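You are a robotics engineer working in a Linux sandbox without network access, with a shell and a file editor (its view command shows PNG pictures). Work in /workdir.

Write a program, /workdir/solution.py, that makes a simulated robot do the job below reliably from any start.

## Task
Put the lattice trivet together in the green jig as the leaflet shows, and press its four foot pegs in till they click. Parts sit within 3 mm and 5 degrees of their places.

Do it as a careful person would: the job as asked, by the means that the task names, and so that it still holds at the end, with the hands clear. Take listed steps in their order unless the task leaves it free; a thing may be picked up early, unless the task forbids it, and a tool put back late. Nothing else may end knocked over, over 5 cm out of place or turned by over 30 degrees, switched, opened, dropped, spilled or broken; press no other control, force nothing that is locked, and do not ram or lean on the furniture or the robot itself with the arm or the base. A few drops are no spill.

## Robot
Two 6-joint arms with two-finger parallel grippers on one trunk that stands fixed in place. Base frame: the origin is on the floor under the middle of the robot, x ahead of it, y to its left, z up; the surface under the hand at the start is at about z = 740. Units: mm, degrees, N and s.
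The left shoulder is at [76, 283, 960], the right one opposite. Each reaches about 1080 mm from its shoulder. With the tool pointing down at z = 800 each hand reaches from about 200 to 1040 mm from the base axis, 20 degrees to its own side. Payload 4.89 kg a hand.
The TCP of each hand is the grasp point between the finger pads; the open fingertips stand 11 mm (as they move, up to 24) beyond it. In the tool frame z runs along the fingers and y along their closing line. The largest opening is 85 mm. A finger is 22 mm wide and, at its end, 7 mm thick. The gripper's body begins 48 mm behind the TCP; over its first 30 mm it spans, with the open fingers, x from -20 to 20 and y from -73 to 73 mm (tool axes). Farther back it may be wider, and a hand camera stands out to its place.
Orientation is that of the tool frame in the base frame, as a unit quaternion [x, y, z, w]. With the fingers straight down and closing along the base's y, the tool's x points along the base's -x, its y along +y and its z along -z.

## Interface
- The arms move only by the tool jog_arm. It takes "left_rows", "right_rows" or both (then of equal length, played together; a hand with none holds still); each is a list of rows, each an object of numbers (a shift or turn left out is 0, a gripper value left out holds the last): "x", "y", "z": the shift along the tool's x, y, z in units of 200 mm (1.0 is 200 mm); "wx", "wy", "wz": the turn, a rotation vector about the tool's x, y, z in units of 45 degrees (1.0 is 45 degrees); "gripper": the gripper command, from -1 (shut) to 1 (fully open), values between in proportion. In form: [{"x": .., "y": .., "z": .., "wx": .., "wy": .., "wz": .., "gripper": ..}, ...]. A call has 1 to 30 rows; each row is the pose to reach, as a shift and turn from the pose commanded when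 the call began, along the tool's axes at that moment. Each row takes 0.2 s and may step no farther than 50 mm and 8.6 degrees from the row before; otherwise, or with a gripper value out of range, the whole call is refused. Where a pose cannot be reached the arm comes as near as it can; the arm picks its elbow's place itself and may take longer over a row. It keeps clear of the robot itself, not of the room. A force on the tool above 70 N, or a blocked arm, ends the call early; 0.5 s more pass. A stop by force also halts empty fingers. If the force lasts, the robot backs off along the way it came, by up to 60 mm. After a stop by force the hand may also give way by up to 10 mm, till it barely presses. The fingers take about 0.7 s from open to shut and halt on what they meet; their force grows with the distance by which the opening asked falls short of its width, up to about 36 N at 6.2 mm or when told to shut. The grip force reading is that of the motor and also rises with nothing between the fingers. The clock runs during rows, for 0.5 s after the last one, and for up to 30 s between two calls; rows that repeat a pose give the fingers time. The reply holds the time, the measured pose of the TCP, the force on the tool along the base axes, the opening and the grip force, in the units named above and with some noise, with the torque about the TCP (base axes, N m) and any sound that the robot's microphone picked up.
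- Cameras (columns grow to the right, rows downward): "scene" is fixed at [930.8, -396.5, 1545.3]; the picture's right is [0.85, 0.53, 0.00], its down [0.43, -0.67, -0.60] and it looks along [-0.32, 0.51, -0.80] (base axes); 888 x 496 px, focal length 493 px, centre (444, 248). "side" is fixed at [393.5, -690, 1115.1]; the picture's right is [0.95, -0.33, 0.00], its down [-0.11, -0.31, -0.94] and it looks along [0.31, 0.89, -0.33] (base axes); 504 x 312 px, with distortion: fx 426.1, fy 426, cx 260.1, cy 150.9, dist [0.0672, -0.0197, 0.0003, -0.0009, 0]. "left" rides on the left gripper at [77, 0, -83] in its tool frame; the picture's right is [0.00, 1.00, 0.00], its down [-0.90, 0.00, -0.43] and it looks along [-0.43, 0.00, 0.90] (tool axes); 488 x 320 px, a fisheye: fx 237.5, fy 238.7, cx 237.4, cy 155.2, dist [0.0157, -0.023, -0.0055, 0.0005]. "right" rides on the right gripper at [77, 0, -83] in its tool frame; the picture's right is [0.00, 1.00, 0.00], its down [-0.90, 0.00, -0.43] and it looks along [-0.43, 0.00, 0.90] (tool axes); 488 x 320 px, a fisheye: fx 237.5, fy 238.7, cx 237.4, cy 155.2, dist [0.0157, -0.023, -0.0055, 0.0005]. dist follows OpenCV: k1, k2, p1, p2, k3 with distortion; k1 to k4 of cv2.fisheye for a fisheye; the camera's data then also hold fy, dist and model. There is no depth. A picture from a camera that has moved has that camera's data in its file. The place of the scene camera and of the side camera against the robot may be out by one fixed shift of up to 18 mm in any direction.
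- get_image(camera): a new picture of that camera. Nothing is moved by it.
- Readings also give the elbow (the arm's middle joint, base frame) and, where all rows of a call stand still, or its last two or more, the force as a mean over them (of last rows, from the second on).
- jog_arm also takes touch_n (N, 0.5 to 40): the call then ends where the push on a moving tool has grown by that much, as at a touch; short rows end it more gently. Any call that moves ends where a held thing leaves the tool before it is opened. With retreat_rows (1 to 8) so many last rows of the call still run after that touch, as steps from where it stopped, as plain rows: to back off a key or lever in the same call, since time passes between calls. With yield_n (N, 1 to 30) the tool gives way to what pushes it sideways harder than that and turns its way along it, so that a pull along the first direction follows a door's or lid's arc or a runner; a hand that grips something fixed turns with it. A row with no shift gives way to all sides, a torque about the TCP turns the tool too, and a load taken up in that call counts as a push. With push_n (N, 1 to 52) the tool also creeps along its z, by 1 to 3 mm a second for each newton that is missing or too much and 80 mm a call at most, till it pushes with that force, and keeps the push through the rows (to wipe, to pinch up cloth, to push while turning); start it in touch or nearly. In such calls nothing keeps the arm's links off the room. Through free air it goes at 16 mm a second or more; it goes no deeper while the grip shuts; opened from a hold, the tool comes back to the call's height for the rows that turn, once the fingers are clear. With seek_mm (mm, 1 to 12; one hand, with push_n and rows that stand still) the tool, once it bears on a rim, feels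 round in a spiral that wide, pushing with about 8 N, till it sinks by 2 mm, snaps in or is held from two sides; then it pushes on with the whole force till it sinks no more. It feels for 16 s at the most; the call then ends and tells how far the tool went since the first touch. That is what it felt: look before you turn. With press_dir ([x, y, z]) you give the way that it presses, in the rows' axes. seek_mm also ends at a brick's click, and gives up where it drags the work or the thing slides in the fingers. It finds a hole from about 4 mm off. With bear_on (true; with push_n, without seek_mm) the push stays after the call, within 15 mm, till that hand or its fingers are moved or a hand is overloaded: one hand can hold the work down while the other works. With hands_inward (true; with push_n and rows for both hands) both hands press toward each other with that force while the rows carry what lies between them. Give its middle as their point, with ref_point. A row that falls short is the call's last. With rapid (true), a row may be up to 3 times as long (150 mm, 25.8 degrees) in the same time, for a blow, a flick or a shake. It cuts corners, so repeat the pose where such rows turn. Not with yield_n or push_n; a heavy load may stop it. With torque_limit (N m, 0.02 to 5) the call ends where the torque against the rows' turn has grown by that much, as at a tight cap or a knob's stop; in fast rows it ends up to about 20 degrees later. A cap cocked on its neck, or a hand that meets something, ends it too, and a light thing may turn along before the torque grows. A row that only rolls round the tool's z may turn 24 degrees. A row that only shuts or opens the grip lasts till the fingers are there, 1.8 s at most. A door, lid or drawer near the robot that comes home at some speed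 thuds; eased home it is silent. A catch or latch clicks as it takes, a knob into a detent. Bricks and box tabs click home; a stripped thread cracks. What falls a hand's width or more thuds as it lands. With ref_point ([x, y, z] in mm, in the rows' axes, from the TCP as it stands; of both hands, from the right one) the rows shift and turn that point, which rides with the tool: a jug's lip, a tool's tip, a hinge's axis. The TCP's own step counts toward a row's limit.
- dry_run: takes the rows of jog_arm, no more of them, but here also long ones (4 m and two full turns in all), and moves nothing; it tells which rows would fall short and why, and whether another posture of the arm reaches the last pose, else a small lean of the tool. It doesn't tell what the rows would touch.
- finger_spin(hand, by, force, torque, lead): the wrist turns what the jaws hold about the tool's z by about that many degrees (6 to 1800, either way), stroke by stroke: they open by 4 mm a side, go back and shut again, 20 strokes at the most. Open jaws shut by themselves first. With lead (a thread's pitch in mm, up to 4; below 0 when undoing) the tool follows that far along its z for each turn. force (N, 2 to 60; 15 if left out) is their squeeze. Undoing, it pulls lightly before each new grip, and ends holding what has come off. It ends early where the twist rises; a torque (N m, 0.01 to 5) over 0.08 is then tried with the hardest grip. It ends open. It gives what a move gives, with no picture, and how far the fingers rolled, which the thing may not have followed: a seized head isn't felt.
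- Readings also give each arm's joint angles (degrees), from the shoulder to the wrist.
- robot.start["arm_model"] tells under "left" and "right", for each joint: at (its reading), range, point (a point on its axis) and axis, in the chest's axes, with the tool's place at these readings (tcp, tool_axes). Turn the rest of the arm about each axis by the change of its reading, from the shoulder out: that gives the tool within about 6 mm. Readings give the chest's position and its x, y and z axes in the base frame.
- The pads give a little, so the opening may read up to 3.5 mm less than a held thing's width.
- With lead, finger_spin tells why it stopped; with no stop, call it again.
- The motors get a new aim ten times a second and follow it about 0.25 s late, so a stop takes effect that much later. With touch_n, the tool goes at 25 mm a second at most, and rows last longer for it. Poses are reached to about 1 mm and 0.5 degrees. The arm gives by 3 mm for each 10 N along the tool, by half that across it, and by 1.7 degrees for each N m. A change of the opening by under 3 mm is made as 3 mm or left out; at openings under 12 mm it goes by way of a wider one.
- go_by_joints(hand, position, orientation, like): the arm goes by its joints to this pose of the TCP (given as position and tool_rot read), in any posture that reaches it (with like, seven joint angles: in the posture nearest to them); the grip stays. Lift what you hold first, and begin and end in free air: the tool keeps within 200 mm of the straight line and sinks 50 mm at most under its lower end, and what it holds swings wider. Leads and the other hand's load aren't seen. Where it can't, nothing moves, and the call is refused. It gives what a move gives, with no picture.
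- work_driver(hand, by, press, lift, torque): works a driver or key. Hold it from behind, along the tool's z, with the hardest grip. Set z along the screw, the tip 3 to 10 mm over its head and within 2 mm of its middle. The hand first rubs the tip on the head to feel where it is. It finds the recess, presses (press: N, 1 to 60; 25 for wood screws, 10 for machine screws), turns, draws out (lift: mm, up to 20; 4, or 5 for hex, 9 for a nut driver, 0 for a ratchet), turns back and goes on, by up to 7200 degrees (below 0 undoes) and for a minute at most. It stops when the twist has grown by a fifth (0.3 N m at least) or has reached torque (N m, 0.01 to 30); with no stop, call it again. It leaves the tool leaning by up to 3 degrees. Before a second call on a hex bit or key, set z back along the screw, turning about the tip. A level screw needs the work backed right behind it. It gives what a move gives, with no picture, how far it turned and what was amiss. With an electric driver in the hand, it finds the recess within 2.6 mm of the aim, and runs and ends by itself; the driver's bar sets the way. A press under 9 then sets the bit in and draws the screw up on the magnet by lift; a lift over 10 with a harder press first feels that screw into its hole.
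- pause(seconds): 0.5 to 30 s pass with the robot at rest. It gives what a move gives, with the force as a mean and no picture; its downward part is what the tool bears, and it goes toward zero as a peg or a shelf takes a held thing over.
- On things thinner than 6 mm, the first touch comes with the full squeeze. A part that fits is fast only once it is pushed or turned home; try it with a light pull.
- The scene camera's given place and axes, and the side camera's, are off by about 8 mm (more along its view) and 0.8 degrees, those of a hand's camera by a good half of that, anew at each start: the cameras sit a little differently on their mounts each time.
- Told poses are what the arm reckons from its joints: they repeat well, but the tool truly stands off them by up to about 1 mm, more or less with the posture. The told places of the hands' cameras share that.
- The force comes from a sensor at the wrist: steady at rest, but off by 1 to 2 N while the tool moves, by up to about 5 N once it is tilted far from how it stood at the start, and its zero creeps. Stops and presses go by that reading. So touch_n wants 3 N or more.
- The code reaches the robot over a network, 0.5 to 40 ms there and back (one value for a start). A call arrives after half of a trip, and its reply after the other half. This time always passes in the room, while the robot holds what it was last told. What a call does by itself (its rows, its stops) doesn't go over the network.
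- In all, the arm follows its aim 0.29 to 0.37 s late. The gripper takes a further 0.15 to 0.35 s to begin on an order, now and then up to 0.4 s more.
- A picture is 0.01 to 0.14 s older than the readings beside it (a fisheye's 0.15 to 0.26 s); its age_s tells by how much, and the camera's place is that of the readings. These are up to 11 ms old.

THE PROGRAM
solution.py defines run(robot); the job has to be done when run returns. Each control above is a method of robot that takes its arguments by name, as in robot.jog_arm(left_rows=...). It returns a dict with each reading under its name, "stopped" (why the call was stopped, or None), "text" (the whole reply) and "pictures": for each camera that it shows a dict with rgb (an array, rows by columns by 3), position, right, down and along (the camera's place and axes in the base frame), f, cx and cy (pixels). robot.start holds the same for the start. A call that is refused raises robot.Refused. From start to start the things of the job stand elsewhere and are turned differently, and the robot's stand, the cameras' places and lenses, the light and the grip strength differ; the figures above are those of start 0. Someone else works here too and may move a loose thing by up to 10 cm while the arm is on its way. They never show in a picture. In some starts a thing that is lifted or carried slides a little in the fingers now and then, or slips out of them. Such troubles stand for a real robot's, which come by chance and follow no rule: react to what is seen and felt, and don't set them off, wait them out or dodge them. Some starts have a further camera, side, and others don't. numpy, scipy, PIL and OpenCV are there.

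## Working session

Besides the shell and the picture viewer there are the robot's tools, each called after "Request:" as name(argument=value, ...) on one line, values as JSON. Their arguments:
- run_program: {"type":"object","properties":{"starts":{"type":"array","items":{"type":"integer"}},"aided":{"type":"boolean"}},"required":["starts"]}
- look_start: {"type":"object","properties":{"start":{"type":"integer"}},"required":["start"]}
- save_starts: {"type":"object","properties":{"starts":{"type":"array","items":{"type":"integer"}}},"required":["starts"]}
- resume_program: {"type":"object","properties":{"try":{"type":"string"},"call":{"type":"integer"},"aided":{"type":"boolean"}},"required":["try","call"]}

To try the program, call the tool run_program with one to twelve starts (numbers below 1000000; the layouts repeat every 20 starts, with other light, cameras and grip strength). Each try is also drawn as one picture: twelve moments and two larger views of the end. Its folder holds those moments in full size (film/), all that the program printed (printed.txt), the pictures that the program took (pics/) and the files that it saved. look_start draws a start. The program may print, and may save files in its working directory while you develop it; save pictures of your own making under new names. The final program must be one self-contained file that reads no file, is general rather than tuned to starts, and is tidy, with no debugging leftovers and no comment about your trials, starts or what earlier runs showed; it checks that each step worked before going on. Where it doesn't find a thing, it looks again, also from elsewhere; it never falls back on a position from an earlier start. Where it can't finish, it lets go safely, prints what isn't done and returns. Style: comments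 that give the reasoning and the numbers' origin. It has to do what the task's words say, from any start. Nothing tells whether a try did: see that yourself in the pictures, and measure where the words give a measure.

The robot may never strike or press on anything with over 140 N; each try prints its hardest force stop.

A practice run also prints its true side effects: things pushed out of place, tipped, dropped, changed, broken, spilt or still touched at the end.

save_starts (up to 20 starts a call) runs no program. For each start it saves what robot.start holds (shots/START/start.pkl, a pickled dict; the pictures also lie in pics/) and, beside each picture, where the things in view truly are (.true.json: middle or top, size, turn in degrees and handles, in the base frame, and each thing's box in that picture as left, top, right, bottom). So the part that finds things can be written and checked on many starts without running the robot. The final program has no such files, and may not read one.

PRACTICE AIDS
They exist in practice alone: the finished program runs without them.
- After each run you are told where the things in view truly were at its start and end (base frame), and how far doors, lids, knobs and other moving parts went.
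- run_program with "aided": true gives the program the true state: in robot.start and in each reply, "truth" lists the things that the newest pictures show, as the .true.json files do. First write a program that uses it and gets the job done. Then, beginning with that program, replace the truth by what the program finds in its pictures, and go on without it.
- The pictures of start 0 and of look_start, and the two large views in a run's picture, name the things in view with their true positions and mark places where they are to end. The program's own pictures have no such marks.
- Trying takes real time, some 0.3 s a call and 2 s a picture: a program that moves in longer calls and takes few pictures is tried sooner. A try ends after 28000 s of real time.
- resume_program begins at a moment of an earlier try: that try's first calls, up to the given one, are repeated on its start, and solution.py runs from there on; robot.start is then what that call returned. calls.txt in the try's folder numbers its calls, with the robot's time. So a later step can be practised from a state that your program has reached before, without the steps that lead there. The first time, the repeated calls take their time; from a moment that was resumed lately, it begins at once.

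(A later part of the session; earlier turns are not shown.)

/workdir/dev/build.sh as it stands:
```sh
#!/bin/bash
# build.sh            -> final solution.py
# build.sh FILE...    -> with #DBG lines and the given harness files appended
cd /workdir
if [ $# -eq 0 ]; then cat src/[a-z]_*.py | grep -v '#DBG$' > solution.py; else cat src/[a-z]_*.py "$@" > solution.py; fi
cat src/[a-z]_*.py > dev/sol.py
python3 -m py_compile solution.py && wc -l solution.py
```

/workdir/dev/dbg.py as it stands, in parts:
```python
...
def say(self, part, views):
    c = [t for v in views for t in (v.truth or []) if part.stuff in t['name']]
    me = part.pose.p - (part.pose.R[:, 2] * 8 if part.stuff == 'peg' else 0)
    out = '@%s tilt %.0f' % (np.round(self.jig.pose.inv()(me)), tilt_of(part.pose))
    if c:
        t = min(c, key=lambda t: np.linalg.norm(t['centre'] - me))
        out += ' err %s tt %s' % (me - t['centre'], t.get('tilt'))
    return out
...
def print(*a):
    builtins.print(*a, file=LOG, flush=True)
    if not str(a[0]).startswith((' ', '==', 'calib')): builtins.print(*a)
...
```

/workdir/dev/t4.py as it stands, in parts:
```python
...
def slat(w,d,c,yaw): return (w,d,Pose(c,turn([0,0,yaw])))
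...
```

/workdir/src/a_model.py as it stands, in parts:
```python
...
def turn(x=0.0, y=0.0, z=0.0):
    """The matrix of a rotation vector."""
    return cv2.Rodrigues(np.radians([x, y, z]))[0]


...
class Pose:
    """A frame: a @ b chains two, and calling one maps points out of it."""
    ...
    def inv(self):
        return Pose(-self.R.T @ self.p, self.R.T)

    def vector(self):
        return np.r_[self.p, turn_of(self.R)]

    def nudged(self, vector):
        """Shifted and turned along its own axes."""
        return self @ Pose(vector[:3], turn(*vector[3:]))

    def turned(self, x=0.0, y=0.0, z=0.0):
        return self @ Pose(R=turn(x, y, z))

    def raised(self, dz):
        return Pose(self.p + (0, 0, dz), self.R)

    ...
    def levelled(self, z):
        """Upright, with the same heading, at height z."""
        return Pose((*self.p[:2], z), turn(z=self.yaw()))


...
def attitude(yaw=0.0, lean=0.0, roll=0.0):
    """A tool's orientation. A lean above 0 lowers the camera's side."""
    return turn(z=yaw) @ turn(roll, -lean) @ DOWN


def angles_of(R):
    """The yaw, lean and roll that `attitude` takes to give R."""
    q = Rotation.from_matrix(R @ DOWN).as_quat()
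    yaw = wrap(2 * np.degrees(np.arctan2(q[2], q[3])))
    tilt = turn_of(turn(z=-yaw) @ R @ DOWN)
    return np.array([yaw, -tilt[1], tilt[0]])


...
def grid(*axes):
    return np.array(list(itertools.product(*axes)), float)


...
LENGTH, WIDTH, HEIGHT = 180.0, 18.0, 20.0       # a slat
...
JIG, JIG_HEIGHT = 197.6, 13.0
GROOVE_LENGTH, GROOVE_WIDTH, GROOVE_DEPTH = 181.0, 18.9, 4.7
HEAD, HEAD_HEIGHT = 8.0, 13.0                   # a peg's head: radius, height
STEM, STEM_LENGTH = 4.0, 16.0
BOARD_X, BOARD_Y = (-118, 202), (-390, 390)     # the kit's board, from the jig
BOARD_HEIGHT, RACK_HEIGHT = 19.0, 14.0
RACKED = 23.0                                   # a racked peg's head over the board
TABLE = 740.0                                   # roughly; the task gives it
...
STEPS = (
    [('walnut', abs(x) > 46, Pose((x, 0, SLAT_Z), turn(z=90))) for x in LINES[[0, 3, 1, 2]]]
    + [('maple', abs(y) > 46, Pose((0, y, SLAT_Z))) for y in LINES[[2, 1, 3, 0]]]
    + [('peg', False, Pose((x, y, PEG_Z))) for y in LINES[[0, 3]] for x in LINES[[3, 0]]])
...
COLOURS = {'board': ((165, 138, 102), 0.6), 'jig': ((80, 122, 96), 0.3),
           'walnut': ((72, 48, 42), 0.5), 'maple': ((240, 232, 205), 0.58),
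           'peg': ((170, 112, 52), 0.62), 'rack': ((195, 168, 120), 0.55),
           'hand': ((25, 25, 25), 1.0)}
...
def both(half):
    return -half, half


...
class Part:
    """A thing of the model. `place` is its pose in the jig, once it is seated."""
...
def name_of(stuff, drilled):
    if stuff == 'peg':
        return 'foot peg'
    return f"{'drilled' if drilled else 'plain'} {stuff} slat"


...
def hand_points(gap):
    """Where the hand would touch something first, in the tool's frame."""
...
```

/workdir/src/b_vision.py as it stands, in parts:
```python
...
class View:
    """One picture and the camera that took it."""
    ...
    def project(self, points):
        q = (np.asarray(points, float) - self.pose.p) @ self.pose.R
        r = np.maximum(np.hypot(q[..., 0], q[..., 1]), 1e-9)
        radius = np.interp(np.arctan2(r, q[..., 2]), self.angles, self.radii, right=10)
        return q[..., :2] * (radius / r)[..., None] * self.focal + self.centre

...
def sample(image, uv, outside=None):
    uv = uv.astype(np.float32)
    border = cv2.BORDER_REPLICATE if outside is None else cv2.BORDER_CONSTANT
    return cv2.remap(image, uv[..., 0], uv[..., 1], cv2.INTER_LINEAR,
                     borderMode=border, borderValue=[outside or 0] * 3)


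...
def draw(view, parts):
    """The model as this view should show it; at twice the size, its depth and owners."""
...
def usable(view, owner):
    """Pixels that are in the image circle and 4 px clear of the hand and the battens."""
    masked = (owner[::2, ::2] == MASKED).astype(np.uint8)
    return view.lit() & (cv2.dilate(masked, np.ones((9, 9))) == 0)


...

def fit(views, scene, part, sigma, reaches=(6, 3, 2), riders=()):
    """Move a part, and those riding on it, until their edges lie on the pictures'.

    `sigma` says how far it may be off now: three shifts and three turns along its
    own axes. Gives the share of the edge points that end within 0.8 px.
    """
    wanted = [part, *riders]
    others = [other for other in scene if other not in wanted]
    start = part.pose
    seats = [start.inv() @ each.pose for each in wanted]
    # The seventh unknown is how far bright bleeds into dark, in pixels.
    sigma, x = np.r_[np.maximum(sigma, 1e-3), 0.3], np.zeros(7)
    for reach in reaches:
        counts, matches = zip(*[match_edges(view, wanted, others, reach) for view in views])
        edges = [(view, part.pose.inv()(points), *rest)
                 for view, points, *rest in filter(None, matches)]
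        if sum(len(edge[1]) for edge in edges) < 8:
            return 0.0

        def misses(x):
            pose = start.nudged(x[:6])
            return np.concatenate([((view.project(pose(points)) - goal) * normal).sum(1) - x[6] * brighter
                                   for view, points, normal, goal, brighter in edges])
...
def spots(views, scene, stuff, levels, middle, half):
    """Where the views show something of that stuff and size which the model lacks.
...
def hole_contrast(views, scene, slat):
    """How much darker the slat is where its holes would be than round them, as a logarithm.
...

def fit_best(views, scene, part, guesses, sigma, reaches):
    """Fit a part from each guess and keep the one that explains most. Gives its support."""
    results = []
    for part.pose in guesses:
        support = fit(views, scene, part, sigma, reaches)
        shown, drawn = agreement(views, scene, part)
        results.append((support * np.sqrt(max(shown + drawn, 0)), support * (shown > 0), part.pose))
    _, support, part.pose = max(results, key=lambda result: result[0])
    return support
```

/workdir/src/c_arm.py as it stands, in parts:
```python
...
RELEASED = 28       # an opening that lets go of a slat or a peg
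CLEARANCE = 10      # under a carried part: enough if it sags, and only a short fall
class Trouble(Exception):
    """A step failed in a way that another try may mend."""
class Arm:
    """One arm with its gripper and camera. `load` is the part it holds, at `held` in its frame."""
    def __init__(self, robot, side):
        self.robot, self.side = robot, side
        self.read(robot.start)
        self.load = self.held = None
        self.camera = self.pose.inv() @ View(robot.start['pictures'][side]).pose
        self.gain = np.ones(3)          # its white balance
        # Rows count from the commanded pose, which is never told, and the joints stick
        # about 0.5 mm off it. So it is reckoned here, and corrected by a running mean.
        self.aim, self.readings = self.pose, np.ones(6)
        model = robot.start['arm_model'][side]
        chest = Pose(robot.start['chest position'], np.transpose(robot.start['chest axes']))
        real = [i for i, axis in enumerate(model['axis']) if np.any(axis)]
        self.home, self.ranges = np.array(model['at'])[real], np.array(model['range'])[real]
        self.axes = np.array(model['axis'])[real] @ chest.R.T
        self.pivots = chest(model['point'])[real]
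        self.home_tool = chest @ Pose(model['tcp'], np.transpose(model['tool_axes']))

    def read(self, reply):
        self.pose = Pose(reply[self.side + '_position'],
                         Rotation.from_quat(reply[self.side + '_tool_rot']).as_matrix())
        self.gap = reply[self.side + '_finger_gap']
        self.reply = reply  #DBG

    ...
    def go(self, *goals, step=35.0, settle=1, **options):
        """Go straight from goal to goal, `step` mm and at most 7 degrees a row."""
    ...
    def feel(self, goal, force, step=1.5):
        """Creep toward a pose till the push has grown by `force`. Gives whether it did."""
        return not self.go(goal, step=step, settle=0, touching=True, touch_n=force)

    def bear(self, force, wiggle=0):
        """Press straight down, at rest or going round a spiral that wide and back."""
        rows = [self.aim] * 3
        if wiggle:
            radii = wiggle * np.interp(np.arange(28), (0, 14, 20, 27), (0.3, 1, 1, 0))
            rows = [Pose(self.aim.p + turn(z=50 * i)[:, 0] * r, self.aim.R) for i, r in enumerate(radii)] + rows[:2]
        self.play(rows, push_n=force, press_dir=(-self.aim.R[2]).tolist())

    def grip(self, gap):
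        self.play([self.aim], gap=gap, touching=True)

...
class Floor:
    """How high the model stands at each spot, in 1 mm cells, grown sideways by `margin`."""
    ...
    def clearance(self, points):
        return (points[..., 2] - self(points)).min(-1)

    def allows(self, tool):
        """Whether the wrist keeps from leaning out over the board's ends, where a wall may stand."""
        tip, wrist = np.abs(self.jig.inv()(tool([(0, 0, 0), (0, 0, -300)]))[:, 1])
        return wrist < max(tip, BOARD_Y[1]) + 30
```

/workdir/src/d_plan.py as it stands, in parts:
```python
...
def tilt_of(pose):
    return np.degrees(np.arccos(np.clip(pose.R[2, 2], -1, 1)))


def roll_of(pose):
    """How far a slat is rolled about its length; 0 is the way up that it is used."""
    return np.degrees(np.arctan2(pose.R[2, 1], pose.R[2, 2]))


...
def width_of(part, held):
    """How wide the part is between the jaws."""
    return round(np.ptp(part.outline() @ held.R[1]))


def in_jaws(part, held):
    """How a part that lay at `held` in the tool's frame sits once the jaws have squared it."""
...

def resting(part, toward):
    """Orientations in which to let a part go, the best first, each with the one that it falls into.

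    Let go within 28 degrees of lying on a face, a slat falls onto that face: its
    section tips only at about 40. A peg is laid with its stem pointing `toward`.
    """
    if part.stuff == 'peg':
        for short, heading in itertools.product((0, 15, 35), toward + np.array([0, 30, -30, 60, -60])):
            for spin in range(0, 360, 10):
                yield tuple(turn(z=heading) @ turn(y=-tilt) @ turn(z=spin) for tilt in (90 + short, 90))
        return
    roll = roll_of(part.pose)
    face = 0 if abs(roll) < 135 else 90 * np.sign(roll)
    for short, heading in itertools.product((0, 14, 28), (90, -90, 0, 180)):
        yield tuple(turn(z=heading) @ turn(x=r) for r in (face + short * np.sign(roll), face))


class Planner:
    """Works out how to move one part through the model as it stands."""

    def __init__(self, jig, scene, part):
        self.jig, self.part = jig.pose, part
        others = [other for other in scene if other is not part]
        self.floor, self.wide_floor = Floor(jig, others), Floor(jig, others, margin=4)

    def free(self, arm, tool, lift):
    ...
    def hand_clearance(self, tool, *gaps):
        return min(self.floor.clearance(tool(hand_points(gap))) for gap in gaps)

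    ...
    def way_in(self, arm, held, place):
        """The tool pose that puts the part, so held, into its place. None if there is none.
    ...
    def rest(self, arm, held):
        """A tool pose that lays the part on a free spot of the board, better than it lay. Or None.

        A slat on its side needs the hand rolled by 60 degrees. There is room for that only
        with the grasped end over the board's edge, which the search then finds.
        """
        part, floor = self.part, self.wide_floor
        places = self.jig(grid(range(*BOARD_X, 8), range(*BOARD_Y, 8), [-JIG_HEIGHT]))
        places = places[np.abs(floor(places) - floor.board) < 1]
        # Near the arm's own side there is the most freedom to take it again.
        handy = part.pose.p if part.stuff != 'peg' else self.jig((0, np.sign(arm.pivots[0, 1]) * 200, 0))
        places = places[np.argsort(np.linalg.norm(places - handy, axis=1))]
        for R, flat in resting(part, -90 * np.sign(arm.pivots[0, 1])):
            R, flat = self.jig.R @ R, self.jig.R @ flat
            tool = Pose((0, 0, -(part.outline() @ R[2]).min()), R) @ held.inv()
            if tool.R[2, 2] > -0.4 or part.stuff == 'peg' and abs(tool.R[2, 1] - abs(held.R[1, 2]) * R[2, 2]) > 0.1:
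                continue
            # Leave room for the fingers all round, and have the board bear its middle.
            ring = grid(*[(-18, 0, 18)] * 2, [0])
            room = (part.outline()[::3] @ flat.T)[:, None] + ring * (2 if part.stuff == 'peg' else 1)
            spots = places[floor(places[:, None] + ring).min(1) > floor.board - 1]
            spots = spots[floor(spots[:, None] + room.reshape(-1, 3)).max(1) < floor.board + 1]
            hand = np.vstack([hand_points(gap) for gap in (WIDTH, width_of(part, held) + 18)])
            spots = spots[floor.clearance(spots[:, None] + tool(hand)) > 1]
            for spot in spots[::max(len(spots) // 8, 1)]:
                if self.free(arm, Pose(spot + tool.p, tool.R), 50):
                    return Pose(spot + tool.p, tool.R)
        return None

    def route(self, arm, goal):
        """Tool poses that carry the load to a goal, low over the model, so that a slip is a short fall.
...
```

```bash
cd /workdir; python3 - <<'EOF'
s=open('src/d_plan.py').read()
a=s.index('def resting('); b=s.index('class Planner')
s=s[:a]+'''def resting(part, held, jig, side):
    """Orientations in which to let a part go, the best first, each with the one that it falls into.

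    Let go within 28 degrees of lying on a face, a slat falls onto that face: its section
    tips only at about 40. A peg is laid with its head toward the arm's own side.
    """
    if part.stuff == 'peg':
        turns = [attitude(yaw, lean) @ held.R for yaw in range(-120, 121, 30) for lean in range(-55, 56, 5)]
        return [(R, R) for R in sorted(turns, key=lambda R: 4 * abs(R[2, 2]) - side * R[1, 2])[:20]]
    roll = roll_of(part.pose)
    face = 0 if abs(roll) < 135 else 90 * np.sign(roll)
    return [[jig.R @ turn(z=heading) @ turn(x=r) for r in (face + short * np.sign(roll), face)]
            for short in (0, 14, 28) for heading in (90, -90, 0, 180)]


'''+s[b:]
s=s.replace('''        part, floor = self.part, self.wide_floor
''','''        part, floor, side = self.part, self.wide_floor, arm.sign
''')
s=s.replace("self.jig((0, np.sign(arm.pivots[0, 1]) * 200, 0))","self.jig((0, side * 200, 0))")
s=s.replace('''        for R, flat in resting(part, -90 * np.sign(arm.pivots[0, 1])):
            R, flat = self.jig.R @ R, self.jig.R @ flat
''','''        for R, flat in resting(part, held, self.jig, side):
''')
s=s.replace(" or part.stuff == 'peg' and abs(tool.R[2, 1] - abs(held.R[1, 2]) * R[2, 2]) > 0.1:",":")
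open('src/d_plan.py','w').write(s)
s=open('src/c_arm.py').read()
s=s.replace('''        self.robot, self.side = robot, side
''','''        self.robot, self.side, self.sign = robot, side, 1 if side == 'left' else -1
''')
s=s.replace('''        self.gain = np.ones(3)          # its white balance
''','''        self.gain = np.ones(3)          # the camera's white balance
        self.level = None               # the height of the jig's top, as this arm reckons it
''')
open('src/c_arm.py','w').write(s)
EOF
cat > src/e_job.py <<'EOF'


# ------------------------------------------------------------------- the job

class GiveUp(Exception):
    """The job can't be finished."""


# How far above its seat each kind of part first meets the rim of its place.
ENTRY = {'walnut': GROOVE_DEPTH, 'maple': HEIGHT, 'peg': STEM_LENGTH}
DRILLED = 0.06      # hole contrast: a plain slat shows none, a drilled one 0.12 and more


class Job:
    def __init__(self, robot):
        self.robot = robot
        self.arms = [Arm(robot, 'left'), Arm(robot, 'right')]
        self.arm = None                 # the one at work; the other is parked
        self.jig = None
        self.parts, self.racks = [], []

    def run(self):
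        self.find_jig()
        for arm in sorted(self.arms, key=lambda arm: arm is not self.arm):
            self.calibrate(arm)
            self.take_stock()
        for step in STEPS:
            self.install(*step)
        for arm in self.arms:
            self.park(arm)

    # ---- the model

    def scene(self):
        return [self.jig] + self.racks + self.parts if self.jig else []

    def seated(self, stuff=None):
        return [part for part in self.parts if part.place and stuff in (None, part.stuff)]

    def loose(self, stuff):
        return [part for part in self.parts if not part.place and part.stuff == stuff]

    def missing(self, stuff):
        return 4 - sum(part.stuff == stuff for part in self.parts)

    def board(self):
        return self.arm.level - JIG_HEIGHT

    def planner(self, part):
        return Planner(self.jig, self.scene(), part)

    def move_jig(self, pose):
        self.jig.pose = pose
        for part in self.seated():
            part.pose = pose @ part.place

    def look(self):
        """A picture from the working hand, its colours balanced on the bare board."""
        arm, view = self.arm, self.arm.look()
        if self.jig:
            side = np.arange(120, BOARD_Y[1], 10)
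            board = grid(range(-100, 190, 10), np.r_[-side, side], [-JIG_HEIGHT])
            uv = view.project(self.jig.pose(board))[None]
            free = usable(view, draw(view, [])[2]).astype(np.float32)
            colours = sample(view.rgb, uv)[sample(free, uv, outside=0) > 0.9]
            if len(colours) > 150:
                arm.gain = COLOURS['board'][0] / np.maximum(np.median(colours, axis=0), 10)
        view.rgb = view.rgb * arm.gain.astype(np.float32)
        return view

    # ---- moving the empty hand

    def travel(self, goal, gap):
        """Go to a pose over the top of everything on the board."""
        arm = self.arm
        safe = (self.jig.pose.p[2] if self.jig else TABLE + 50) + 80
        over = [pose.raised(max(safe - pose.p[2], 0)) for pose in (arm.aim, goal)]
        if arm.aim.p[2] < safe - 1 and abs(gap - arm.gap) > 3:
            arm.go(over[0], settle=0)       # the fingers change only in free air
        arm.go(*over, goal, gap=gap, settle=2)

    def park(self, arm):
        """Draw an arm back to its own side, where the other can't meet it."""
        spot = Pose((450, 400 * arm.sign, TABLE + 240), attitude())
        if np.linalg.norm(arm.aim.p - spot.p) > 10:
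            arm.go(arm.aim.raised(max(TABLE + 150 - arm.aim.p[2], 0)), spot)

    def use(self, arm):
        if arm is not self.arm:
            for other in self.arms:
                if other is not arm:
                    self.park(other)
            self.arm = arm

    def nearest_first(self, *points):
        """The arms, by their distance from these points. A change of arms counts as 60 mm."""
        def distance(arm):
            far = np.linalg.norm(np.array(points)[:, :2] - arm.pivots[0, :2], axis=1).max()
            return far + 60 * (arm is not self.arm)
        return sorted(self.arms, key=distance)

    def view_of(self, point, height, yaw=0, lean=0):
        """Look at a point from the working hand, leaning more if it is far. None if out of reach."""
        floor = self.jig and Floor(self.jig, self.scene())
        for more in (0, 15, 30):
            R = attitude(yaw * (1 - more / 45), lean + more)
            # 25 mm toward the camera keeps the point clear of the fingers in the picture.
            goal = Pose(point - R @ (25, 0, height), R)
            clear = not floor or floor.allows(goal) and floor.clearance(goal(hand_points(85))) > 20
            if clear and self.arm.reaches(goal):
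                self.travel(goal, gap=85)
                return self.look()
        return None

    def views_of(self, point, height):
        """Three views of a point from different sides, for its height to show."""
        self.use(self.nearest_first(point)[0])
        views = [self.view_of(point, height, *angles) for angles in ((-70, 15), (0, 0), (70, 15))]
        return [view for view in views if view]

    def sweep(self, first):
        """Views from high over all of the table that the arms reach, those near `first` first."""
        points = grid((450, 620, 790), (-450, -225, 0, 225, 450), [TABLE + 20])
        for point in sorted(points, key=lambda point: np.linalg.norm(point - first)):
            self.use(self.nearest_first(point)[0])
            view = self.view_of(point, 210)
            if view:
                yield point, view

    # ---- finding the jig

    def find_jig(self):
        level = TABLE + BOARD_HEIGHT + JIG_HEIGHT
        middle = np.array([650, 0, level])                  # of the arms' reach
        first = [(middle, [View(picture) for picture in self.robot.start['pictures'].values()])]
        later = ((point, [view]) for point, view in self.sweep(middle))
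        for point, views in itertools.chain(first, later):
            for _, pose in spots(views, [], 'jig', [level], point[:2], (450, 650))[:2]:
                self.use(self.nearest_first(pose.p)[0])
                view = self.view_of(pose.p, 150)
                for _, pose in spots([view], [], 'jig', [level], pose.p[:2], (220, 220))[:1] if view else ():
                    jig = Part('jig', pose)
                    if fit([view], [], jig, (10, 10, 10, 1, 1, 3), (8, 4, 2)) > 0.45:
                        self.jig = jig
                        jig.pose = jig.pose.levelled(jig.pose.p[2])
                        return
        raise GiveUp('the green jig was not found')

    def calibrate(self, arm):
        """Find how the camera sits on the hand, from five views of the empty jig.

        Its told pose is off by some 5 mm and 0.5 degrees. Turned and leaned views
        agree on the jig's place only with that error taken out.
        """
        self.use(arm)
        jig, sights = self.jig, []
        for height, yaw, lean in ((110, 0, 0), (70, 80, 0), (70, -80, 0), (70, 0, 22), (80, 0, -15)):
            view = self.view_of(jig.pose.p, height, yaw, lean)
            if view:
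                seen = Part('jig', jig.pose)
                if fit([view], [], seen, (20, 20, 20, 5, 5, 5), (12, 5, 2)) > 0.45:
                    sights.append((view.pose, view.pose.inv() @ seen.pose))
        if len(sights) < 3:
            raise GiveUp(f'the {arm.side} camera does not show the jig clearly')
        corners = grid(both(70), both(70), [0])

        def misses(x):
            true = Pose(x[6:9], turn(z=x[9]))(corners)
            apart = [(told.nudged(x[:6]) @ seen)(corners) - true for told, seen in sights]
            return np.r_[np.ravel(apart), x[:3] / 30, x[3:6] / 5]       # the error is small

        x = least_squares(misses, np.r_[np.zeros(6), jig.pose.p, jig.pose.yaw()], loss='soft_l1', f_scale=0.3).x
        arm.camera, arm.level = arm.camera.nudged(x[:6]), x[8]
        jig.pose = Pose(x[6:9], turn(z=x[9]))
        print('calib', arm.side, x, len(sights), 'rms %.2f' % np.sqrt(np.mean(misses(x) ** 2)), 'keys', [k for k in view.keys if 'left' not in k])  #DBG

    def check_jig(self, views):
        """Fit the jig, with what is seated in it. It shifts in its battens, and the board is loose."""
        level = self.jig.pose.levelled(self.arm.level)
        for sigma, reaches in (((3, 3, 1, 0.3, 0.3, 1), (4, 2)), ((20, 20, 1, 0.3, 0.3, 5), (16, 8, 4, 2))):
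            self.move_jig(level)
            support = fit(views, self.scene(), self.jig, sigma, reaches, riders=self.seated())
            print('      jig', (level.inv() @ self.jig.pose).vector(), '%.2f' % support)  #DBG
            if support > 0.45:
                return
        self.move_jig(level)
        raise Trouble('the jig is not where it was')

    # ---- finding the parts

    def identify(self, views, stuff, top, jumbled):
        """Add the part whose top is seen about there to the model. A jumbled one may lie any way."""
        part = Part(stuff, top)
        if stuff == 'peg':
            guesses, sigma = [top.raised(-HEAD_HEIGHT / 2)], (5, 5, 5, 15, 15, 0)
            if jumbled:
                guesses += [guesses[0].turned(x=180)] + [
                    top.raised(-HEAD).turned(z=heading).turned(x=tilt)
                    for tilt in (90, 50, 120) for heading in range(0, 360, 30)]
        else:
            guesses, sigma = [top.raised(-HEIGHT / 2).turned(y=pitch).turned(x=roll)
                              for pitch in ((0, 8, -8) if jumbled else (0,))
                              for roll in range(0, 360, 45 if jumbled else 90)], (8, 6, 6, 15, 5, 4)
        support = fit_best(views, self.scene(), part, guesses, sigma, (10, 5, 2) if jumbled else (6, 3, 2))
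        print('    identify', stuff, '%.2f' % support, self.say(part, views), 'roll %.0f' % roll_of(part.pose), stuff != 'peg' and hole_contrast(views, self.scene(), part))  #DBG
        if support < 0.4:
            return
        if stuff != 'peg':
            contrast = hole_contrast(views, self.scene(), part)
            # Where the holes can't be seen, it is of the kind that the kit's two and two lack.
            part.drilled = (contrast > DRILLED if contrast is not None else
                            sum(other.drilled for other in self.parts if other.stuff == stuff) < 2)
        self.parts.append(part)
        # What lies nearly flat on the board, or stands nearly upright in the rack, does so exactly.
        x, y, z = self.jig.pose.inv()(part.pose.p) + (0, 0, JIG_HEIGHT)
        rest = RACKED if stuff == 'peg' else HEIGHT / 2
        if tilt_of(part.pose) < 15 and abs(z - rest) < 3.5 and max(abs(x), abs(y)) > JIG / 2:
            if stuff == 'peg':
                self.racks.append(Part('rack', Pose((*part.pose.p[:2], self.board() + RACK_HEIGHT), self.jig.pose.R)))
            if stuff == 'peg' or abs(part.pose.R[2, 0]) < 0.03:
                part.pose = part.pose.levelled(self.board() + rest)

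    def take_stock(self):
        """Find the parts on the working arm's half of the board."""
        side = self.arm.sign
        views = [self.view_of(self.jig.pose((x, side * y, 0)), 150) for x, y in ((-40, 245), (90, 260), (130, 90))]
        views = [view for view in views if view]
        middle = self.jig.pose((np.mean(BOARD_X), side * BOARD_Y[1] / 2, 0))[:2]
        for stuff, height in (('walnut', HEIGHT), ('maple', HEIGHT), ('peg', RACKED + HEAD_HEIGHT / 2)):
            for score, top in spots(views, self.scene(), stuff, [self.board() + height], middle, (260, 260)):
                x, y, _ = self.jig.pose.inv()(top.p)
                if score > 0.4 and BOARD_X[0] < x < BOARD_X[1] and side * y > 0 and self.missing(stuff):
                    self.identify(views, stuff, top, jumbled=False)

    def search(self, stuff, near):
        """Find a part that the model lacks: round `near` first, then all over the table."""
        levels = self.board() + np.arange(-5, 60, 9)
        lacking = self.missing(stuff)

        def candidates(views, point, half):
            found = spots(views, self.scene(), stuff, levels, point[:2], (half, half)) if views else []
            print('    spots', [('%.2f' % s, np.round(self.jig.pose.inv()(p.p))) for s, p in found[:4]])  #DBG
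            return [top for score, top in found[:3] if score > 0.25]

        later = (top.p for point, view in self.sweep(near) for top in candidates([view], point, 250))
        for point in itertools.chain([np.r_[near[:2], self.arm.level]], later):
            views = self.views_of(point, 130)
            for top in candidates(views, point, 200):
                if stuff == 'peg' or np.linalg.norm(top.p[:2] - point[:2]) > 50:
                    closer = self.views_of(top.p, 70 if stuff == 'peg' else 130)
                    for top in candidates(closer, top.p, 40)[:1]:
                        self.identify(closer, stuff, top, jumbled=True)
                else:
                    self.identify(views, stuff, top, jumbled=True)
                if self.missing(stuff) < lacking:
                    return self.parts[-1]
        raise GiveUp(f'a {stuff} part was not found')

    def choose(self, stuff, drilled, place):
        """The nearest loose part of the right kind."""
        goal = self.jig.pose(place.p)
        while True:
            fitting = [part for part in self.loose(stuff) if part.drilled == drilled]
            if fitting:
                return min(fitting, key=lambda part: np.linalg.norm(part.pose.p - goal))
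            if not self.missing(stuff):
                raise GiveUp(f'there is no {name_of(stuff, drilled)} left')
            self.search(stuff, goal)

    # ---- handling a part

    def pick(self, part, place):
        """Look at the part from just short of the grasp, and take it."""
        for _ in range(3):
            plan = self.planner(part).grasp(self.nearest_first(part.pose.p, self.jig.pose(place.p)), place)
            if plan is None:
                raise Trouble(f'the {part.name} lies where no hand can take it')
            arm, grasp, opening = plan
            self.use(arm)
            self.travel((part.pose @ grasp).nudged((0, 0, -35, 0, 0, 0)), gap=opening)
            # One view says little of height and tilt, so only the place and heading are fitted.
            views, before = [self.look()], part.pose
            support = fit(views, self.scene(), part, (6, 6, 0, 0, 0, 3), (10, 4, 2), axes=np.eye(3))
            print('    pick', arm.side, angles_of((part.pose @ grasp).R), grasp.p, opening, 'moved', (before.inv() @ part.pose).vector(), '%.2f' % support, self.say(part, views))  #DBG
            if support < 0.4:
                part.pose = before
                raise Trouble(f'the {part.name} is not where it was')
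            if np.linalg.norm(part.pose.p - before.p) < 6:
                break
        tool = part.pose @ grasp
        arm.go(tool.nudged((0, 0, -24, 0, 0, 0)), step=8)
        if arm.feel(tool, 8, step=4):
            raise Trouble(f'the fingers met something beside the {part.name}')
        arm.grip(0)
        if arm.gap < 12:
            raise Trouble(f'the fingers missed the {part.name}')
        arm.load, arm.held = part, in_jaws(part, arm.pose.inv() @ part.pose)
        print('    grip %.1f' % arm.gap, arm.held.p, 'force', arm.reply[arm.side + '_gripper_force'])  #DBG
        if tilt_of(part.pose) > 2:          # the jaws may have turned it another way than reckoned
            arm.go(arm.aim.raised(25), step=8, settle=2)
            self.check_load(self.look())

    def carry(self, goal):
        """Lift the load straight up, then take it along a low route at 75 mm/s."""
        arm = self.arm
        path = self.planner(arm.load).route(arm, goal)
        if path is None:
            raise Trouble(f'there is no way to carry the {arm.load.name}')
        rows = path[:1]
        for pose, following in zip(path, path[1:]):
            step = (rows[-1].inv() @ following).vector()
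            if np.linalg.norm(step[:3]) > 15 or np.linalg.norm(step[3:]) > 6:
                rows.append(pose)
        print('    route', [np.round(self.jig.pose.inv()(p(arm.held.p))) for p in path[::15]])  #DBG
        arm.go(*rows, path[-1], goal, step=15, settle=2)

    def check_load(self, view):
        """Measure how the part sits in the fingers: it may have slid along them or swung."""
        arm, part = self.arm, self.arm.load
        scene, peg = self.scene(), part.stuff == 'peg'
        grasped = part.pose = arm.pose @ arm.held
        sigma = 4, 1, 2, 0.5, 3, 0.5                        # along the tool's axes
        support = fit([view], scene, part, sigma, (8, 4, 2), axes=arm.pose.R)
        slid = (Pose(grasped.p, arm.pose.R).inv() @ Pose(part.pose.p, part.pose.R @ arm.held.R.T)).vector()
        print('      free', slid, '%.2f' % support, 'gap', arm.gap)  #DBG
        if support > 0.45 and abs(slid[2]) < 1.5 and abs(slid[4]) < (4 if peg else 1.5):
            # The grasp tells depth and swing better than one picture does.
            part.pose = grasped
            support = fit([view], scene, part, (4, 1, 0, 0.3, 0, 0.5), (6, 3, 2), axes=arm.pose.R)
        else:
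            shifts = grid((0, -7, 7), [0], (0, 6), [0] if peg else (0, -25, 25), (0, -8, 8, -20, 20), [0])
            guesses = [Pose(grasped.p + arm.pose.R @ v[:3], turn(*arm.pose.R @ v[3:]) @ grasped.R) for v in shifts]
            support = fit_best([view], scene, part, guesses, (4, 1, 3, 10 * (not peg), 6, 1), (8, 4, 2), axes=arm.pose.R)
        print('      load', (Pose(grasped.p, arm.pose.R).inv() @ Pose(part.pose.p, part.pose.R @ arm.held.R.T)).vector(), '%.2f' % support, self.say(part, [view]))  #DBG
        if support < 0.35:
            part.pose = grasped
            raise Trouble(f'the {part.name} does not sit in the fingers as it should')
        arm.held = arm.pose.inv() @ part.pose

    def sight(self, place):
        """Where the held part has to go, by a picture that shows both it and its place."""
        part, view = self.arm.load, self.look()
        self.check_jig([view])
        self.check_load(view)
        if part.stuff == 'walnut':
            return place
        # What is seated has 0.5 mm of play, so go by the parts that this one has to fit.
        mates = self.seated('walnut') if part.stuff == 'maple' else [
            min(self.seated('maple'), key=lambda mate: np.linalg.norm(mate.place.p - place.p))]
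        shifts = []
        for mate in mates:
            fit([view], self.scene(), mate, (0.5, 0.5, 0.1, 0.1, 0.1, 0.2), (3, 2))
            shifts.append((self.jig.pose.inv() @ mate.pose @ mate.place.inv())(place.p) - place.p)
        print('      mates', *[s[:2] for s in shifts])  #DBG
        return Pose(place.p + (np.max(shifts, axis=0) + np.min(shifts, axis=0)) / 2 * (1, 1, 0), place.R)

    def seat(self, place):
        """Lower the held part into its place. Where it stops on a rim, feel round, then look again."""
        arm, part = self.arm, self.arm.load
        entry, planner = ENTRY[part.stuff], self.planner(part)

        def aim():
            target = self.sight(place)
            planner.jig = self.jig.pose
            tool = planner.way_in(arm, arm.held, target)
            if tool is None:
                raise Trouble(f'the {part.name} has slid too far in the fingers')
            return tool

        tool = aim()
        for attempt in range(5):
            arm.go(tool.raised(entry + 4), step=5, settle=2)
            tool = aim()
            # The hand itself may land first, and a peg stops on its catch, or on the lower slat.
            deep = max(-planner.hand_clearance(tool, WIDTH), 6 * (part.stuff == 'peg')) + 1.5
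            arm.go(tool.raised(entry + 2), step=3)
            arm.feel(tool.raised(-3), 6)
            t1 = arm.pose.p[2] - tool.p[2]  #DBG
            arm.bear(6)
            left = arm.pose.p[2] - tool.p[2]
            print('    touch', attempt, '%.1f %.1f' % (t1, left), 'of %.1f' % deep, (arm.pose.p - tool.p)[:2], arm.heard)  #DBG
            for _ in range(2):
                if left > deep:
                    arm.bear(5, wiggle=2.5)
                    left = arm.pose.p[2] - tool.p[2]
                    print('    wiggle %.1f' % left, (arm.pose.p - tool.p)[:2], arm.heard)  #DBG
            if left < deep:
                return
            arm.go(arm.aim.raised(entry + 4 - left), step=5, settle=0)
        raise Trouble(f'the {part.name} does not go in')

    def release(self, opening=RELEASED):
        """Ease off, open, and draw back along the fingers."""
        arm = self.arm
        arm.go(Pose((*arm.aim.p[:2], arm.pose.p[2] + 0.5), arm.aim.R), touching=True)
        if arm.load:
            arm.load.pose, arm.load = arm.pose @ arm.held, None
        arm.grip(opening)
        arm.go(arm.aim.nudged((0, 0, -30, 0, 0, 0)), step=10)

    def put_down(self):
        """Lay the held part on the board, to take it anew."""
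        arm, part = self.arm, self.arm.load
        part.pose = arm.pose @ arm.held
        tool = self.planner(part).rest(arm, arm.held)
        if tool is None:
            tool = arm.aim                  # lower it where it is
        else:
            self.carry(tool.raised(CLEARANCE))
        print('    put down', angles_of(tool.R), np.round(self.jig.pose.inv()(tool(arm.held.p))))  #DBG
        arm.feel(tool.raised(-60), 4, step=2.5)
        self.release(width_of(part, arm.held) + 18)

    def press(self, point, heading, force):
        """Press on a point with the shut fingertips. Gives how far above it they stop."""
        arm = self.arm
        yaw = min(heading + np.array([-180, 0, 180]), key=lambda yaw: abs(yaw - angles_of(arm.aim.R)[0] / 2))
        for lean in (0, 10, 20):
            tips = hand_points(0) @ attitude(yaw, lean).T
            tool = Pose(point - tips[tips[:, 2] < tips[:, 2].min() + 1].mean(0), attitude(yaw, lean))
            if arm.reaches(tool):
                break
        high = max(arm.aim.p[2] - tool.p[2], 20)
        arm.go(arm.aim.raised(tool.p[2] + high - arm.aim.p[2]), tool.raised(high), tool.raised(ENTRY['peg']), gap=0, step=25, settle=1)
        arm.feel(tool.raised(-4), 6, step=4)
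        arm.bear(force)
        left = arm.pose.p[2] - tool.p[2]
        print('    press %.1f' % left, arm.heard)  #DBG
        arm.go(tool.raised(20), step=10, settle=0)
        return left

    def finish(self, part, place):
        """Press a part home and check that it is."""
        pose = self.jig.pose @ place
        if part.stuff == 'peg':
            lefts = [self.press(pose((0, 0, HEAD_HEIGHT / 2)), 0, 28)]
        else:
            lefts = [self.press(pose((x, 0, HEIGHT / 2)), pose.yaw(), 8) for x in both(80)]
        if max(lefts) > 2.3:
            raise Trouble(f'the {part.name} stands {max(lefts):.0f} mm proud')
        part.place, part.pose = place, pose

    def install(self, stuff, drilled, place):
        part = self.choose(stuff, drilled, place)
        print('==', part.name, place.p[:2], 'time', self.arm.reply['time'])  #DBG
        for _ in range(10):
            try:
                self.pick(part, place)
                tool = self.planner(part).way_in(self.arm, self.arm.held, place)
                if tool is None:
                    raise Trouble(f'the {part.name} has to be turned over first')
                self.carry(tool.raised(ENTRY[stuff] + CLEARANCE))
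                self.seat(place)
                self.release()
                self.finish(part, place)
                return
            except Trouble as trouble:
                print(f'{trouble}; trying again')
                self.free_hand()
                self.parts.remove(part)
                part = self.search(stuff, part.pose.p)
                if part.drilled != drilled:
                    part = self.choose(stuff, drilled, place)
        raise GiveUp(f'the {part.name} did not go in')

    def free_hand(self):
        arm = self.arm
        try:
            if arm.load:
                self.put_down()
        except Trouble as trouble:
            print(trouble)
        if arm.load or arm.gap > 10 and arm.gap < RELEASED - 3:
            self.release()
        arm.go(arm.aim.nudged((0, 0, -30, 0, 0, 0)), step=10, settle=0)


def run(robot):
    Job(robot).run()
EOF
python3 - <<'EOF'
s=open('/workdir/src/b_vision.py').read()
s=s.replace("def fit(views, scene, part, sigma, reaches=(6, 3, 2), riders=()):","def fit(views, scene, part, sigma, reaches, riders=(), axes=None):")
s=s.replace('''three shifts and three turns along its
    own axes. Gives''','''three shifts and three turns along its
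    own axes, or along `axes`. Gives''')
s=s.replace('''    start = part.pose
    seats''','''    start = part.pose if axes is None else Pose(part.pose.p, axes)
    seats''')
s=s.replace("edges = [(view, part.pose.inv()(points), *rest)","edges = [(view, start.nudged(x[:6]).inv()(points), *rest)")
s=s.replace("def fit_best(views, scene, part, guesses, sigma, reaches):","def fit_best(views, scene, part, guesses, sigma, reaches, axes=None):")
s=s.replace("support = fit(views, scene, part, sigma, reaches)\n","support = fit(views, scene, part, sigma, reaches, axes=axes)\n")
open('/workdir/src/b_vision.py','w').write(s)
EOF
dev/build.sh dev/dbg.py
```

```text
1464 solution.py
```

Request:
run_program(starts=[21,22], aided=true)

```text
start 21: the program ran to its end; ended at 793 s after 404 calls; force stops 0; side effects: none; picture: runs/010_start21/film.png
truly, at the start (base frame, mm): drilled walnut slat middle [646.0, 265.0, 769.0], turned -88.0 degrees; drilled maple slat middle [702.0, -225.0, 769.0], turned -92.0 degrees; plain walnut slat middle [590.0, 265.0, 769.0], turned -89.0 degrees; plain maple slat middle [758.0, -225.0, 769.0], turned -91.0 degrees; plain walnut slat middle [758.0, 265.0, 769.0], turned -91.0 degrees; plain maple slat middle [646.0, -225.0, 769.0], turned -89.0 degrees; drilled walnut slat middle [702.0, 265.0, 769.0], turned -92.0 degrees; drilled maple slat middle [590.0, -225.0, 769.0], turned -88.0 degrees; foot peg middle [808.0, 95.0, 774.0], turned -90.0 degrees; foot peg middle [808.0, 45.0, 774.0], turned -90.0 degrees; foot peg middle [808.0, -5.0, 774.0], turned -90.0 degrees; foot peg middle [808.0, -55.0, 774.0], turned -90.0 degrees; trivet jig middle [653.0, 20.0, 766.0], turned -90.0 degrees; trivet kit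 board middle [695.0, 20.0, 757.0], turned -90.0 degrees
truly, at the end (base frame, mm): drilled walnut slat middle [585.0, 19.0, 778.0], turned -90.0 degrees; drilled maple slat middle [655.0, 88.0, 778.0], turned -180.0 degrees; plain walnut slat middle [631.0, 19.0, 777.0], turned -90.0 degrees; plain maple slat middle [654.0, -4.0, 777.0], turned -180.0 degrees; plain walnut slat middle [677.0, 19.0, 777.0], turned -90.0 degrees; plain maple slat middle [654.0, 42.0, 777.0], turned 0.0 degrees; drilled walnut slat middle [723.0, 19.0, 778.0], turned -90.0 degrees; drilled maple slat middle [654.0, -50.0, 777.0], turned 0.0 degrees; foot peg middle [723.0, 88.0, 785.0], turned -90.0 degrees; foot peg middle [586.0, 86.0, 792.0], turned -148.0 degrees; foot peg middle [585.0, -50.0, 785.0], turned -90.0 degrees; foot peg middle [723.0, -50.0, 785.0], turned -91.0 degrees; oak drawer pull middle [405.0, -690.0, 754.0], turned 87.0 degrees; walnut candle block middle [485.0, -700.0, 754.0], turned 98.0 degrees; beech door wedge middle [570.0, -690.0, 754.0], turned 94.0 degrees
the drilled walnut slat is not where it was; trying again
the drilled walnut slat lies where no hand can take it; trying again
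the foot peg does not sit in the fingers as it should; trying again
the foot peg has to be turned over first; trying again

start 22: the program ran to its end; ended at 420 s after 180 calls; force stops 0; side effects: none; picture: runs/010_start22/film.png
truly, at the start (base frame, mm): drilled walnut slat middle [646.0, 315.0, 769.0], turned -88.0 degrees; drilled maple slat middle [702.0, -175.0, 769.0], turned -92.0 degrees; plain walnut slat middle [590.0, 315.0, 769.0], turned -89.0 degrees; plain maple slat middle [758.0, -175.0, 769.0], turned -91.0 degrees; plain walnut slat middle [758.0, 315.0, 769.0], turned -91.0 degrees; plain maple slat middle [646.0, -175.0, 769.0], turned -89.0 degrees; drilled walnut slat middle [702.0, 315.0, 769.0], turned -92.0 degrees; drilled maple slat middle [590.0, -175.0, 769.0], turned -88.0 degrees; foot peg middle [808.0, 145.0, 774.0], turned -90.0 degrees; foot peg middle [808.0, 95.0, 774.0], turned -90.0 degrees; foot peg middle [808.0, 45.0, 774.0], turned -90.0 degrees; foot peg middle [808.0, -5.0, 774.0], turned -90.0 degrees; trivet jig middle [653.0, 70.0, 766.0], turned -90.0 degrees; trivet kit board middle [695.0, 70.0, 757.0], turned -90.0 degrees
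truly, at the end (base frame, mm): drilled walnut slat middle [585.0, 70.0, 777.0], turned -90.0 degrees; drilled maple slat middle [702.0, -175.0, 769.0], turned -92.0 degrees; plain walnut slat middle [525.0, 337.0, 750.0], turned 90.0 degrees; plain maple slat middle [758.0, -175.0, 769.0], turned -91.0 degrees; plain walnut slat middle [758.0, 315.0, 769.0], turned -91.0 degrees; plain maple slat middle [646.0, -175.0, 769.0], turned -89.0 degrees; drilled walnut slat middle [723.0, 70.0, 777.0], turned -90.0 degrees; drilled maple slat middle [590.0, -175.0, 769.0], turned -88.0 degrees; foot peg middle [808.0, 145.0, 774.0], turned -90.0 degrees; foot peg middle [808.0, 95.0, 774.0], turned -90.0 degrees; foot peg middle [808.0, 45.0, 774.0], turned -90.0 degrees; foot peg middle [808.0, -5.0, 774.0], turned -90.0 degrees; trivet jig middle [654.0, 70.0, 766.0], turned -90.0 degrees; oak drawer pull middle [405.0, -640.0, 754.0], turned 87.0 degrees; walnut candle block middle [485.0, -650.0, 754.0], turned 98.0 degrees; trivet kit board middle [695.0, 70.0, 757.0], turned -90.0 degrees
the plain walnut slat slipped out of the fingers; trying again
the plain walnut slat lies where no hand can take it; trying again
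the plain walnut slat lies where no hand can take it; trying again
the plain walnut slat is not where it was; trying again
the plain walnut slat lies where no hand can take it; trying again
the plain walnut slat lies where no hand can take it; trying again
the plain walnut slat has to be turned over first; trying again
the plain walnut slat slipped out of the fingers
the plain walnut slat lies where no hand can take it; trying again
the plain walnut slat lies where no hand can take it; trying again
the plain walnut slat lies where no hand can take it; trying again
gave up the plain walnut slat did not go in
```

```bash
cd /workdir; ls -l --time-style=full-iso runs/010_start2*/log.txt runs/010_start2*/pics/000_scene.png; sed -n '1p;15,45p' runs/010_start21/log.txt | cut -c1-260; echo ...; grep -n '==' runs/010_start21/log.txt | cut -c1-80
```

```text
-rw-r--r-- 1 agent agent  17103 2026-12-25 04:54:04.272750490 +0000 runs/010_start21/log.txt
-rw-r--r-- 1 agent agent 701404 1970-01-01 00:00:00.000000000 +0000 runs/010_start21/pics/000_scene.png
-rw-r--r-- 1 agent agent   8672 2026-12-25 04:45:42.076742857 +0000 runs/010_start22/log.txt
-rw-r--r-- 1 agent agent 701483 1970-01-01 00:00:00.000000000 +0000 runs/010_start22/pics/000_scene.png
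        [view 0]
    identify peg 0.82 @[156.  75.   2.] tilt 7 err [ 1.1 -0.2  0.4] tt 0 roll -1 False
    identify peg 0.91 @[156.  24.   2.] tilt 7 err [ 0.6 -0.9  0.5] tt 0 roll -6 False
        [view 9]
        [view 10]
        [view 11]
        [view 12]
        [view 13]
calib right [  2.1   5.8  -4.8   0.1   0.3   0.6 653.5  19.4 772.3  -0.3] 5 rms 0.12 keys ['stopped', 'text', 'taken', 'truth', 'pictures']
        [view 14]
        [view 15]
        [view 16]
    identify maple 0.87 @[ 106. -245.   -3.] tilt 2 err [ 0.2 -1.   0.7] tt 0 roll 2 -0.0028886777018619077
    identify maple 0.69 @[  -4. -245.   -5.] tilt 5 err [ 1.9 -1.  -1.5] tt 0 roll 5 -0.0008483880725670345
    identify maple 1.00 @[ -62. -245.   -4.] tilt 1 err [ 0.5 -0.4 -0.3] tt 0 roll 1 1.0768806862285796
    identify maple 0.88 @[  50. -245.   -3.] tilt 1 err [-0.1 -0.7  0.5] tt 0 roll 1 1.037549445533582
    identify peg 0.78 @[156. -24.   1.] tilt 4 err [ 1.1 -0.3 -0.6] tt 0 roll 4 False
    identify peg 0.87 @[155. -74.   1.] tilt 2 err [ 0.6 -0.6 -0.9] tt 0 roll 2 False
== drilled walnut slat [-69.   0.] time 71.2
        [view 17]
    pick left [-87.6   0.    0. ] [ 0.  0. 22.] 36 moved [ 4.1 -2.4 -0.   0.  -0.   0.2] 0.23 @[-11. 241.  -3.] tilt 0 err [53.7 -4.3  0.8] tt 0
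the drilled walnut slat is not where it was; trying again
        [view 18]
        [view 19]
        [view 20]
    spots [('0.85', array([-17., 299.,  -9.])), ('0.29', array([ 45., 246.,   0.])), ('0.27', array([105., 248.,  -9.])), ('0.24', array([-18., 441., -18.]))]
        [view 21]
        [view 22]
        [view 23]
    spots [('0.38', array([-15., 282., -18.])), ('0.17', array([-37., 259.,  45.]))]
    identify walnut 0.64 @[-15. 281. -17.] tilt 165 err [  3.6 -16.1 -14. ] tt 0 roll -165 None
the drilled walnut slat lies where no hand can take it; trying again
...
32:== drilled walnut slat [-69.   0.] time 71.2
66:== drilled walnut slat [69.  0.] time 180.3
82:== plain walnut slat [-23.   0.] time 223.5
98:== plain walnut slat [23.  0.] time 266.1
115:== plain maple slat [ 0. 23.] time 315.5
133:== plain maple slat [  0. -23.] time 366.1
151:== drilled maple slat [ 0. 69.] time 411.9
169:== drilled maple slat [  0. -69.] time 460.0
187:== foot peg [ 69. -69.] time 505.7
204:== foot peg [-69. -69.] time 535.5
221:== foot peg [69. 69.] time 567.7
238:== foot peg [-69.  69.] time 602.0
```

```bash
cd /workdir; sed -n '/== plain walnut/,$p' runs/010_start22/log.txt | cut -c1-200 | awk '/\[view/{v=$2; next} {print v, $0}' | head -60
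```

```text
 == plain walnut slat [-23.   0.] time 163.2
23]     pick left [-89.5   0.   -0. ] [ 0.  0. 22.] 36 moved [ 0.4  0.1  0.  -0.  -0.   0.1] 0.75 @[-63. 244.  -4.] tilt 0 err [-0.1 -0.5  0. ] tt 0
23]     grip 18.0 [ 0.1 -0.  21.7] force 41.9
23]     route [array([-63., 245.,   8.]), array([-53., 213.,  14.]), array([-43., 162.,  20.]), array([-33.,  91.,  20.]), array([-23.,   0.,  20.])]
23] the plain walnut slat slipped out of the fingers; trying again
26]     spots [('0.87', array([-44., 210., -19.])), ('0.24', array([100., 246.,  -0.])), ('0.21', array([-103.,   -4.,   18.])), ('0.19', array([ -1., 106., -18.]))]
26]     identify walnut 0.64 @[-45. 205. -17.] tilt 164 err [  3.5  14.3 -18.5] tt 3 roll 166 None
26] the plain walnut slat lies where no hand can take it; trying again
29]     spots [('0.80', array([-45., 205., -19.])), ('0.26', array([115., 248., -18.])), ('0.22', array([ 91., 246.,   9.])), ('0.20', array([  2., 103., -18.]))]
29]     identify walnut 0.66 @[-45. 200. -16.] tilt 160 err [  3.2   8.9 -17.3] tt 3 roll 162 None
29] the plain walnut slat lies where no hand can take it; trying again
32]     spots [('0.81', array([-45., 206., -19.])), ('0.26', array([115., 246., -18.])), ('0.21', array([ 91., 242.,   9.])), ('0.19', array([ 15., 104., -18.]))]
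32]     identify walnut 0.67 @[-45. 199. -15.] tilt 163 err [  2.8   7.6 -16.9] tt 3 roll 165 None
33]     pick left [ 86.4  -7.1 -15. ] [-58.   0. -28.] 26 moved [ 1.5  2.2  0.4  0.2 -0.5  1.7] 0.28 @[-43. 200. -15.] tilt 163 err [  5.    9.  -16.9] tt 3
33] the plain walnut slat is not where it was; trying again
36]     spots [('0.81', array([-43., 209., -19.])), ('0.25', array([115., 247., -18.])), ('0.20', array([ 91., 243.,   9.])), ('0.19', array([ 15., 105., -18.]))]
36]     identify walnut 0.63 @[-45. 201. -18.] tilt 164 err [  3.2  10.1 -19.9] tt 3 roll 166 None
36] the plain walnut slat lies where no hand can take it; trying again
39]     spots [('0.81', array([-45., 207., -19.])), ('0.26', array([115., 247., -18.])), ('0.21', array([ 91., 245.,   9.])), ('0.20', array([ -1., 103., -18.]))]
39]     identify walnut 0.66 @[-45. 198. -16.] tilt 163 err [  2.9   7.1 -17. ] tt 3 roll 165 None
39] the plain walnut slat lies where no hand can take it; trying again
42]     spots [('0.81', array([-45., 206., -19.])), ('0.25', array([115., 248., -18.])), ('0.20', array([ 91., 242.,   9.])), ('0.20', array([ 15., 104., -18.]))]
42]     identify walnut 0.65 @[-45. 199. -15.] tilt 163 err [  2.9   8.4 -16.8] tt 3 roll 165 None
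43]     pick left [ 87.1  -7.4 -14.9] [-58.   0. -28.] 26 moved [ 4.9  1.  -0.4  0.1 -0.3  1. ] 0.48 @[-44. 204. -15.] tilt 163 err [  4.   13.3 -16.8] tt 3
43]     grip 18.0 [-58.5  -0.   28.4] force 41.7
44]       free [-1.1 -0.3 -0.5 -0.  -0.2  0.4] 0.57 gap 18.0
44]       load [-1.1 -0.3 -0.  -0.   0.   0.4] 0.56 @[-44. 206.   9.] tilt 163 err [  5.3  14.6 -18.3] tt 15
44] the plain walnut slat has to be turned over first; trying again
44]     route [array([-44., 206.,  21.]), array([-17., 195.,  19.]), array([-47., 188.,  15.]), array([-84., 258.,  11.]), array([-46., 354.,  11.])]
44] the plain walnut slat slipped out of the fingers
47]     spots [('0.75', array([-128.,  268.,  -19.])), ('0.23', array([ 78., 248.,  18.])), ('0.18', array([104., 244.,  -9.])), ('0.16', array([-20., 120.,   9.]))]
50]     spots [('0.38', array([-130.,  272.,  -19.])), ('0.10', array([-154.,  306.,   35.]))]
50]     identify walnut 0.75 @[-128.  267.  -24.] tilt 2 err [ 0.4 -0.1 -0.8] tt 0 roll 2 -0.07763722287355754
50] the plain walnut slat lies where no hand can take it; trying again
53]     spots [('0.90', array([-130.,  267.,  -19.])), ('0.24', array([ 36., 251.,  45.])), ('0.20', array([  7., 117.,   9.])), ('0.15', array([ 60., 249.,  27.]))]
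53]     identify walnut 0.85 @[-128.  267.  -25.] tilt 173 err [ 0.6  0.7 -2.3] tt 0 roll -173 None
53] the plain walnut slat lies where no hand can take it; trying again
56]     spots [('0.90', array([-130.,  267.,  -19.])), ('0.23', array([ 36., 252.,  45.])), ('0.20', array([  7., 116.,   9.])), ('0.15', array([ 60., 250.,  27.]))]
56]     identify walnut 0.88 @[-127.  269.  -25.] tilt 174 err [ 0.7  1.9 -2.4] tt 0 roll -175 None
56] the plain walnut slat lies where no hand can take it; trying again
59]     spots [('0.91', array([-129.,  267.,  -19.])), ('0.22', array([ 36., 253.,  45.])), ('0.20', array([  7., 117.,   9.])), ('0.14', array([ 70., 249.,  18.]))]
59]     identify walnut 0.82 @[-128.  268.  -25.] tilt 173 err [ 0.7  0.9 -2.1] tt 0 roll -173 None
59] gave up the plain walnut slat did not go in
```

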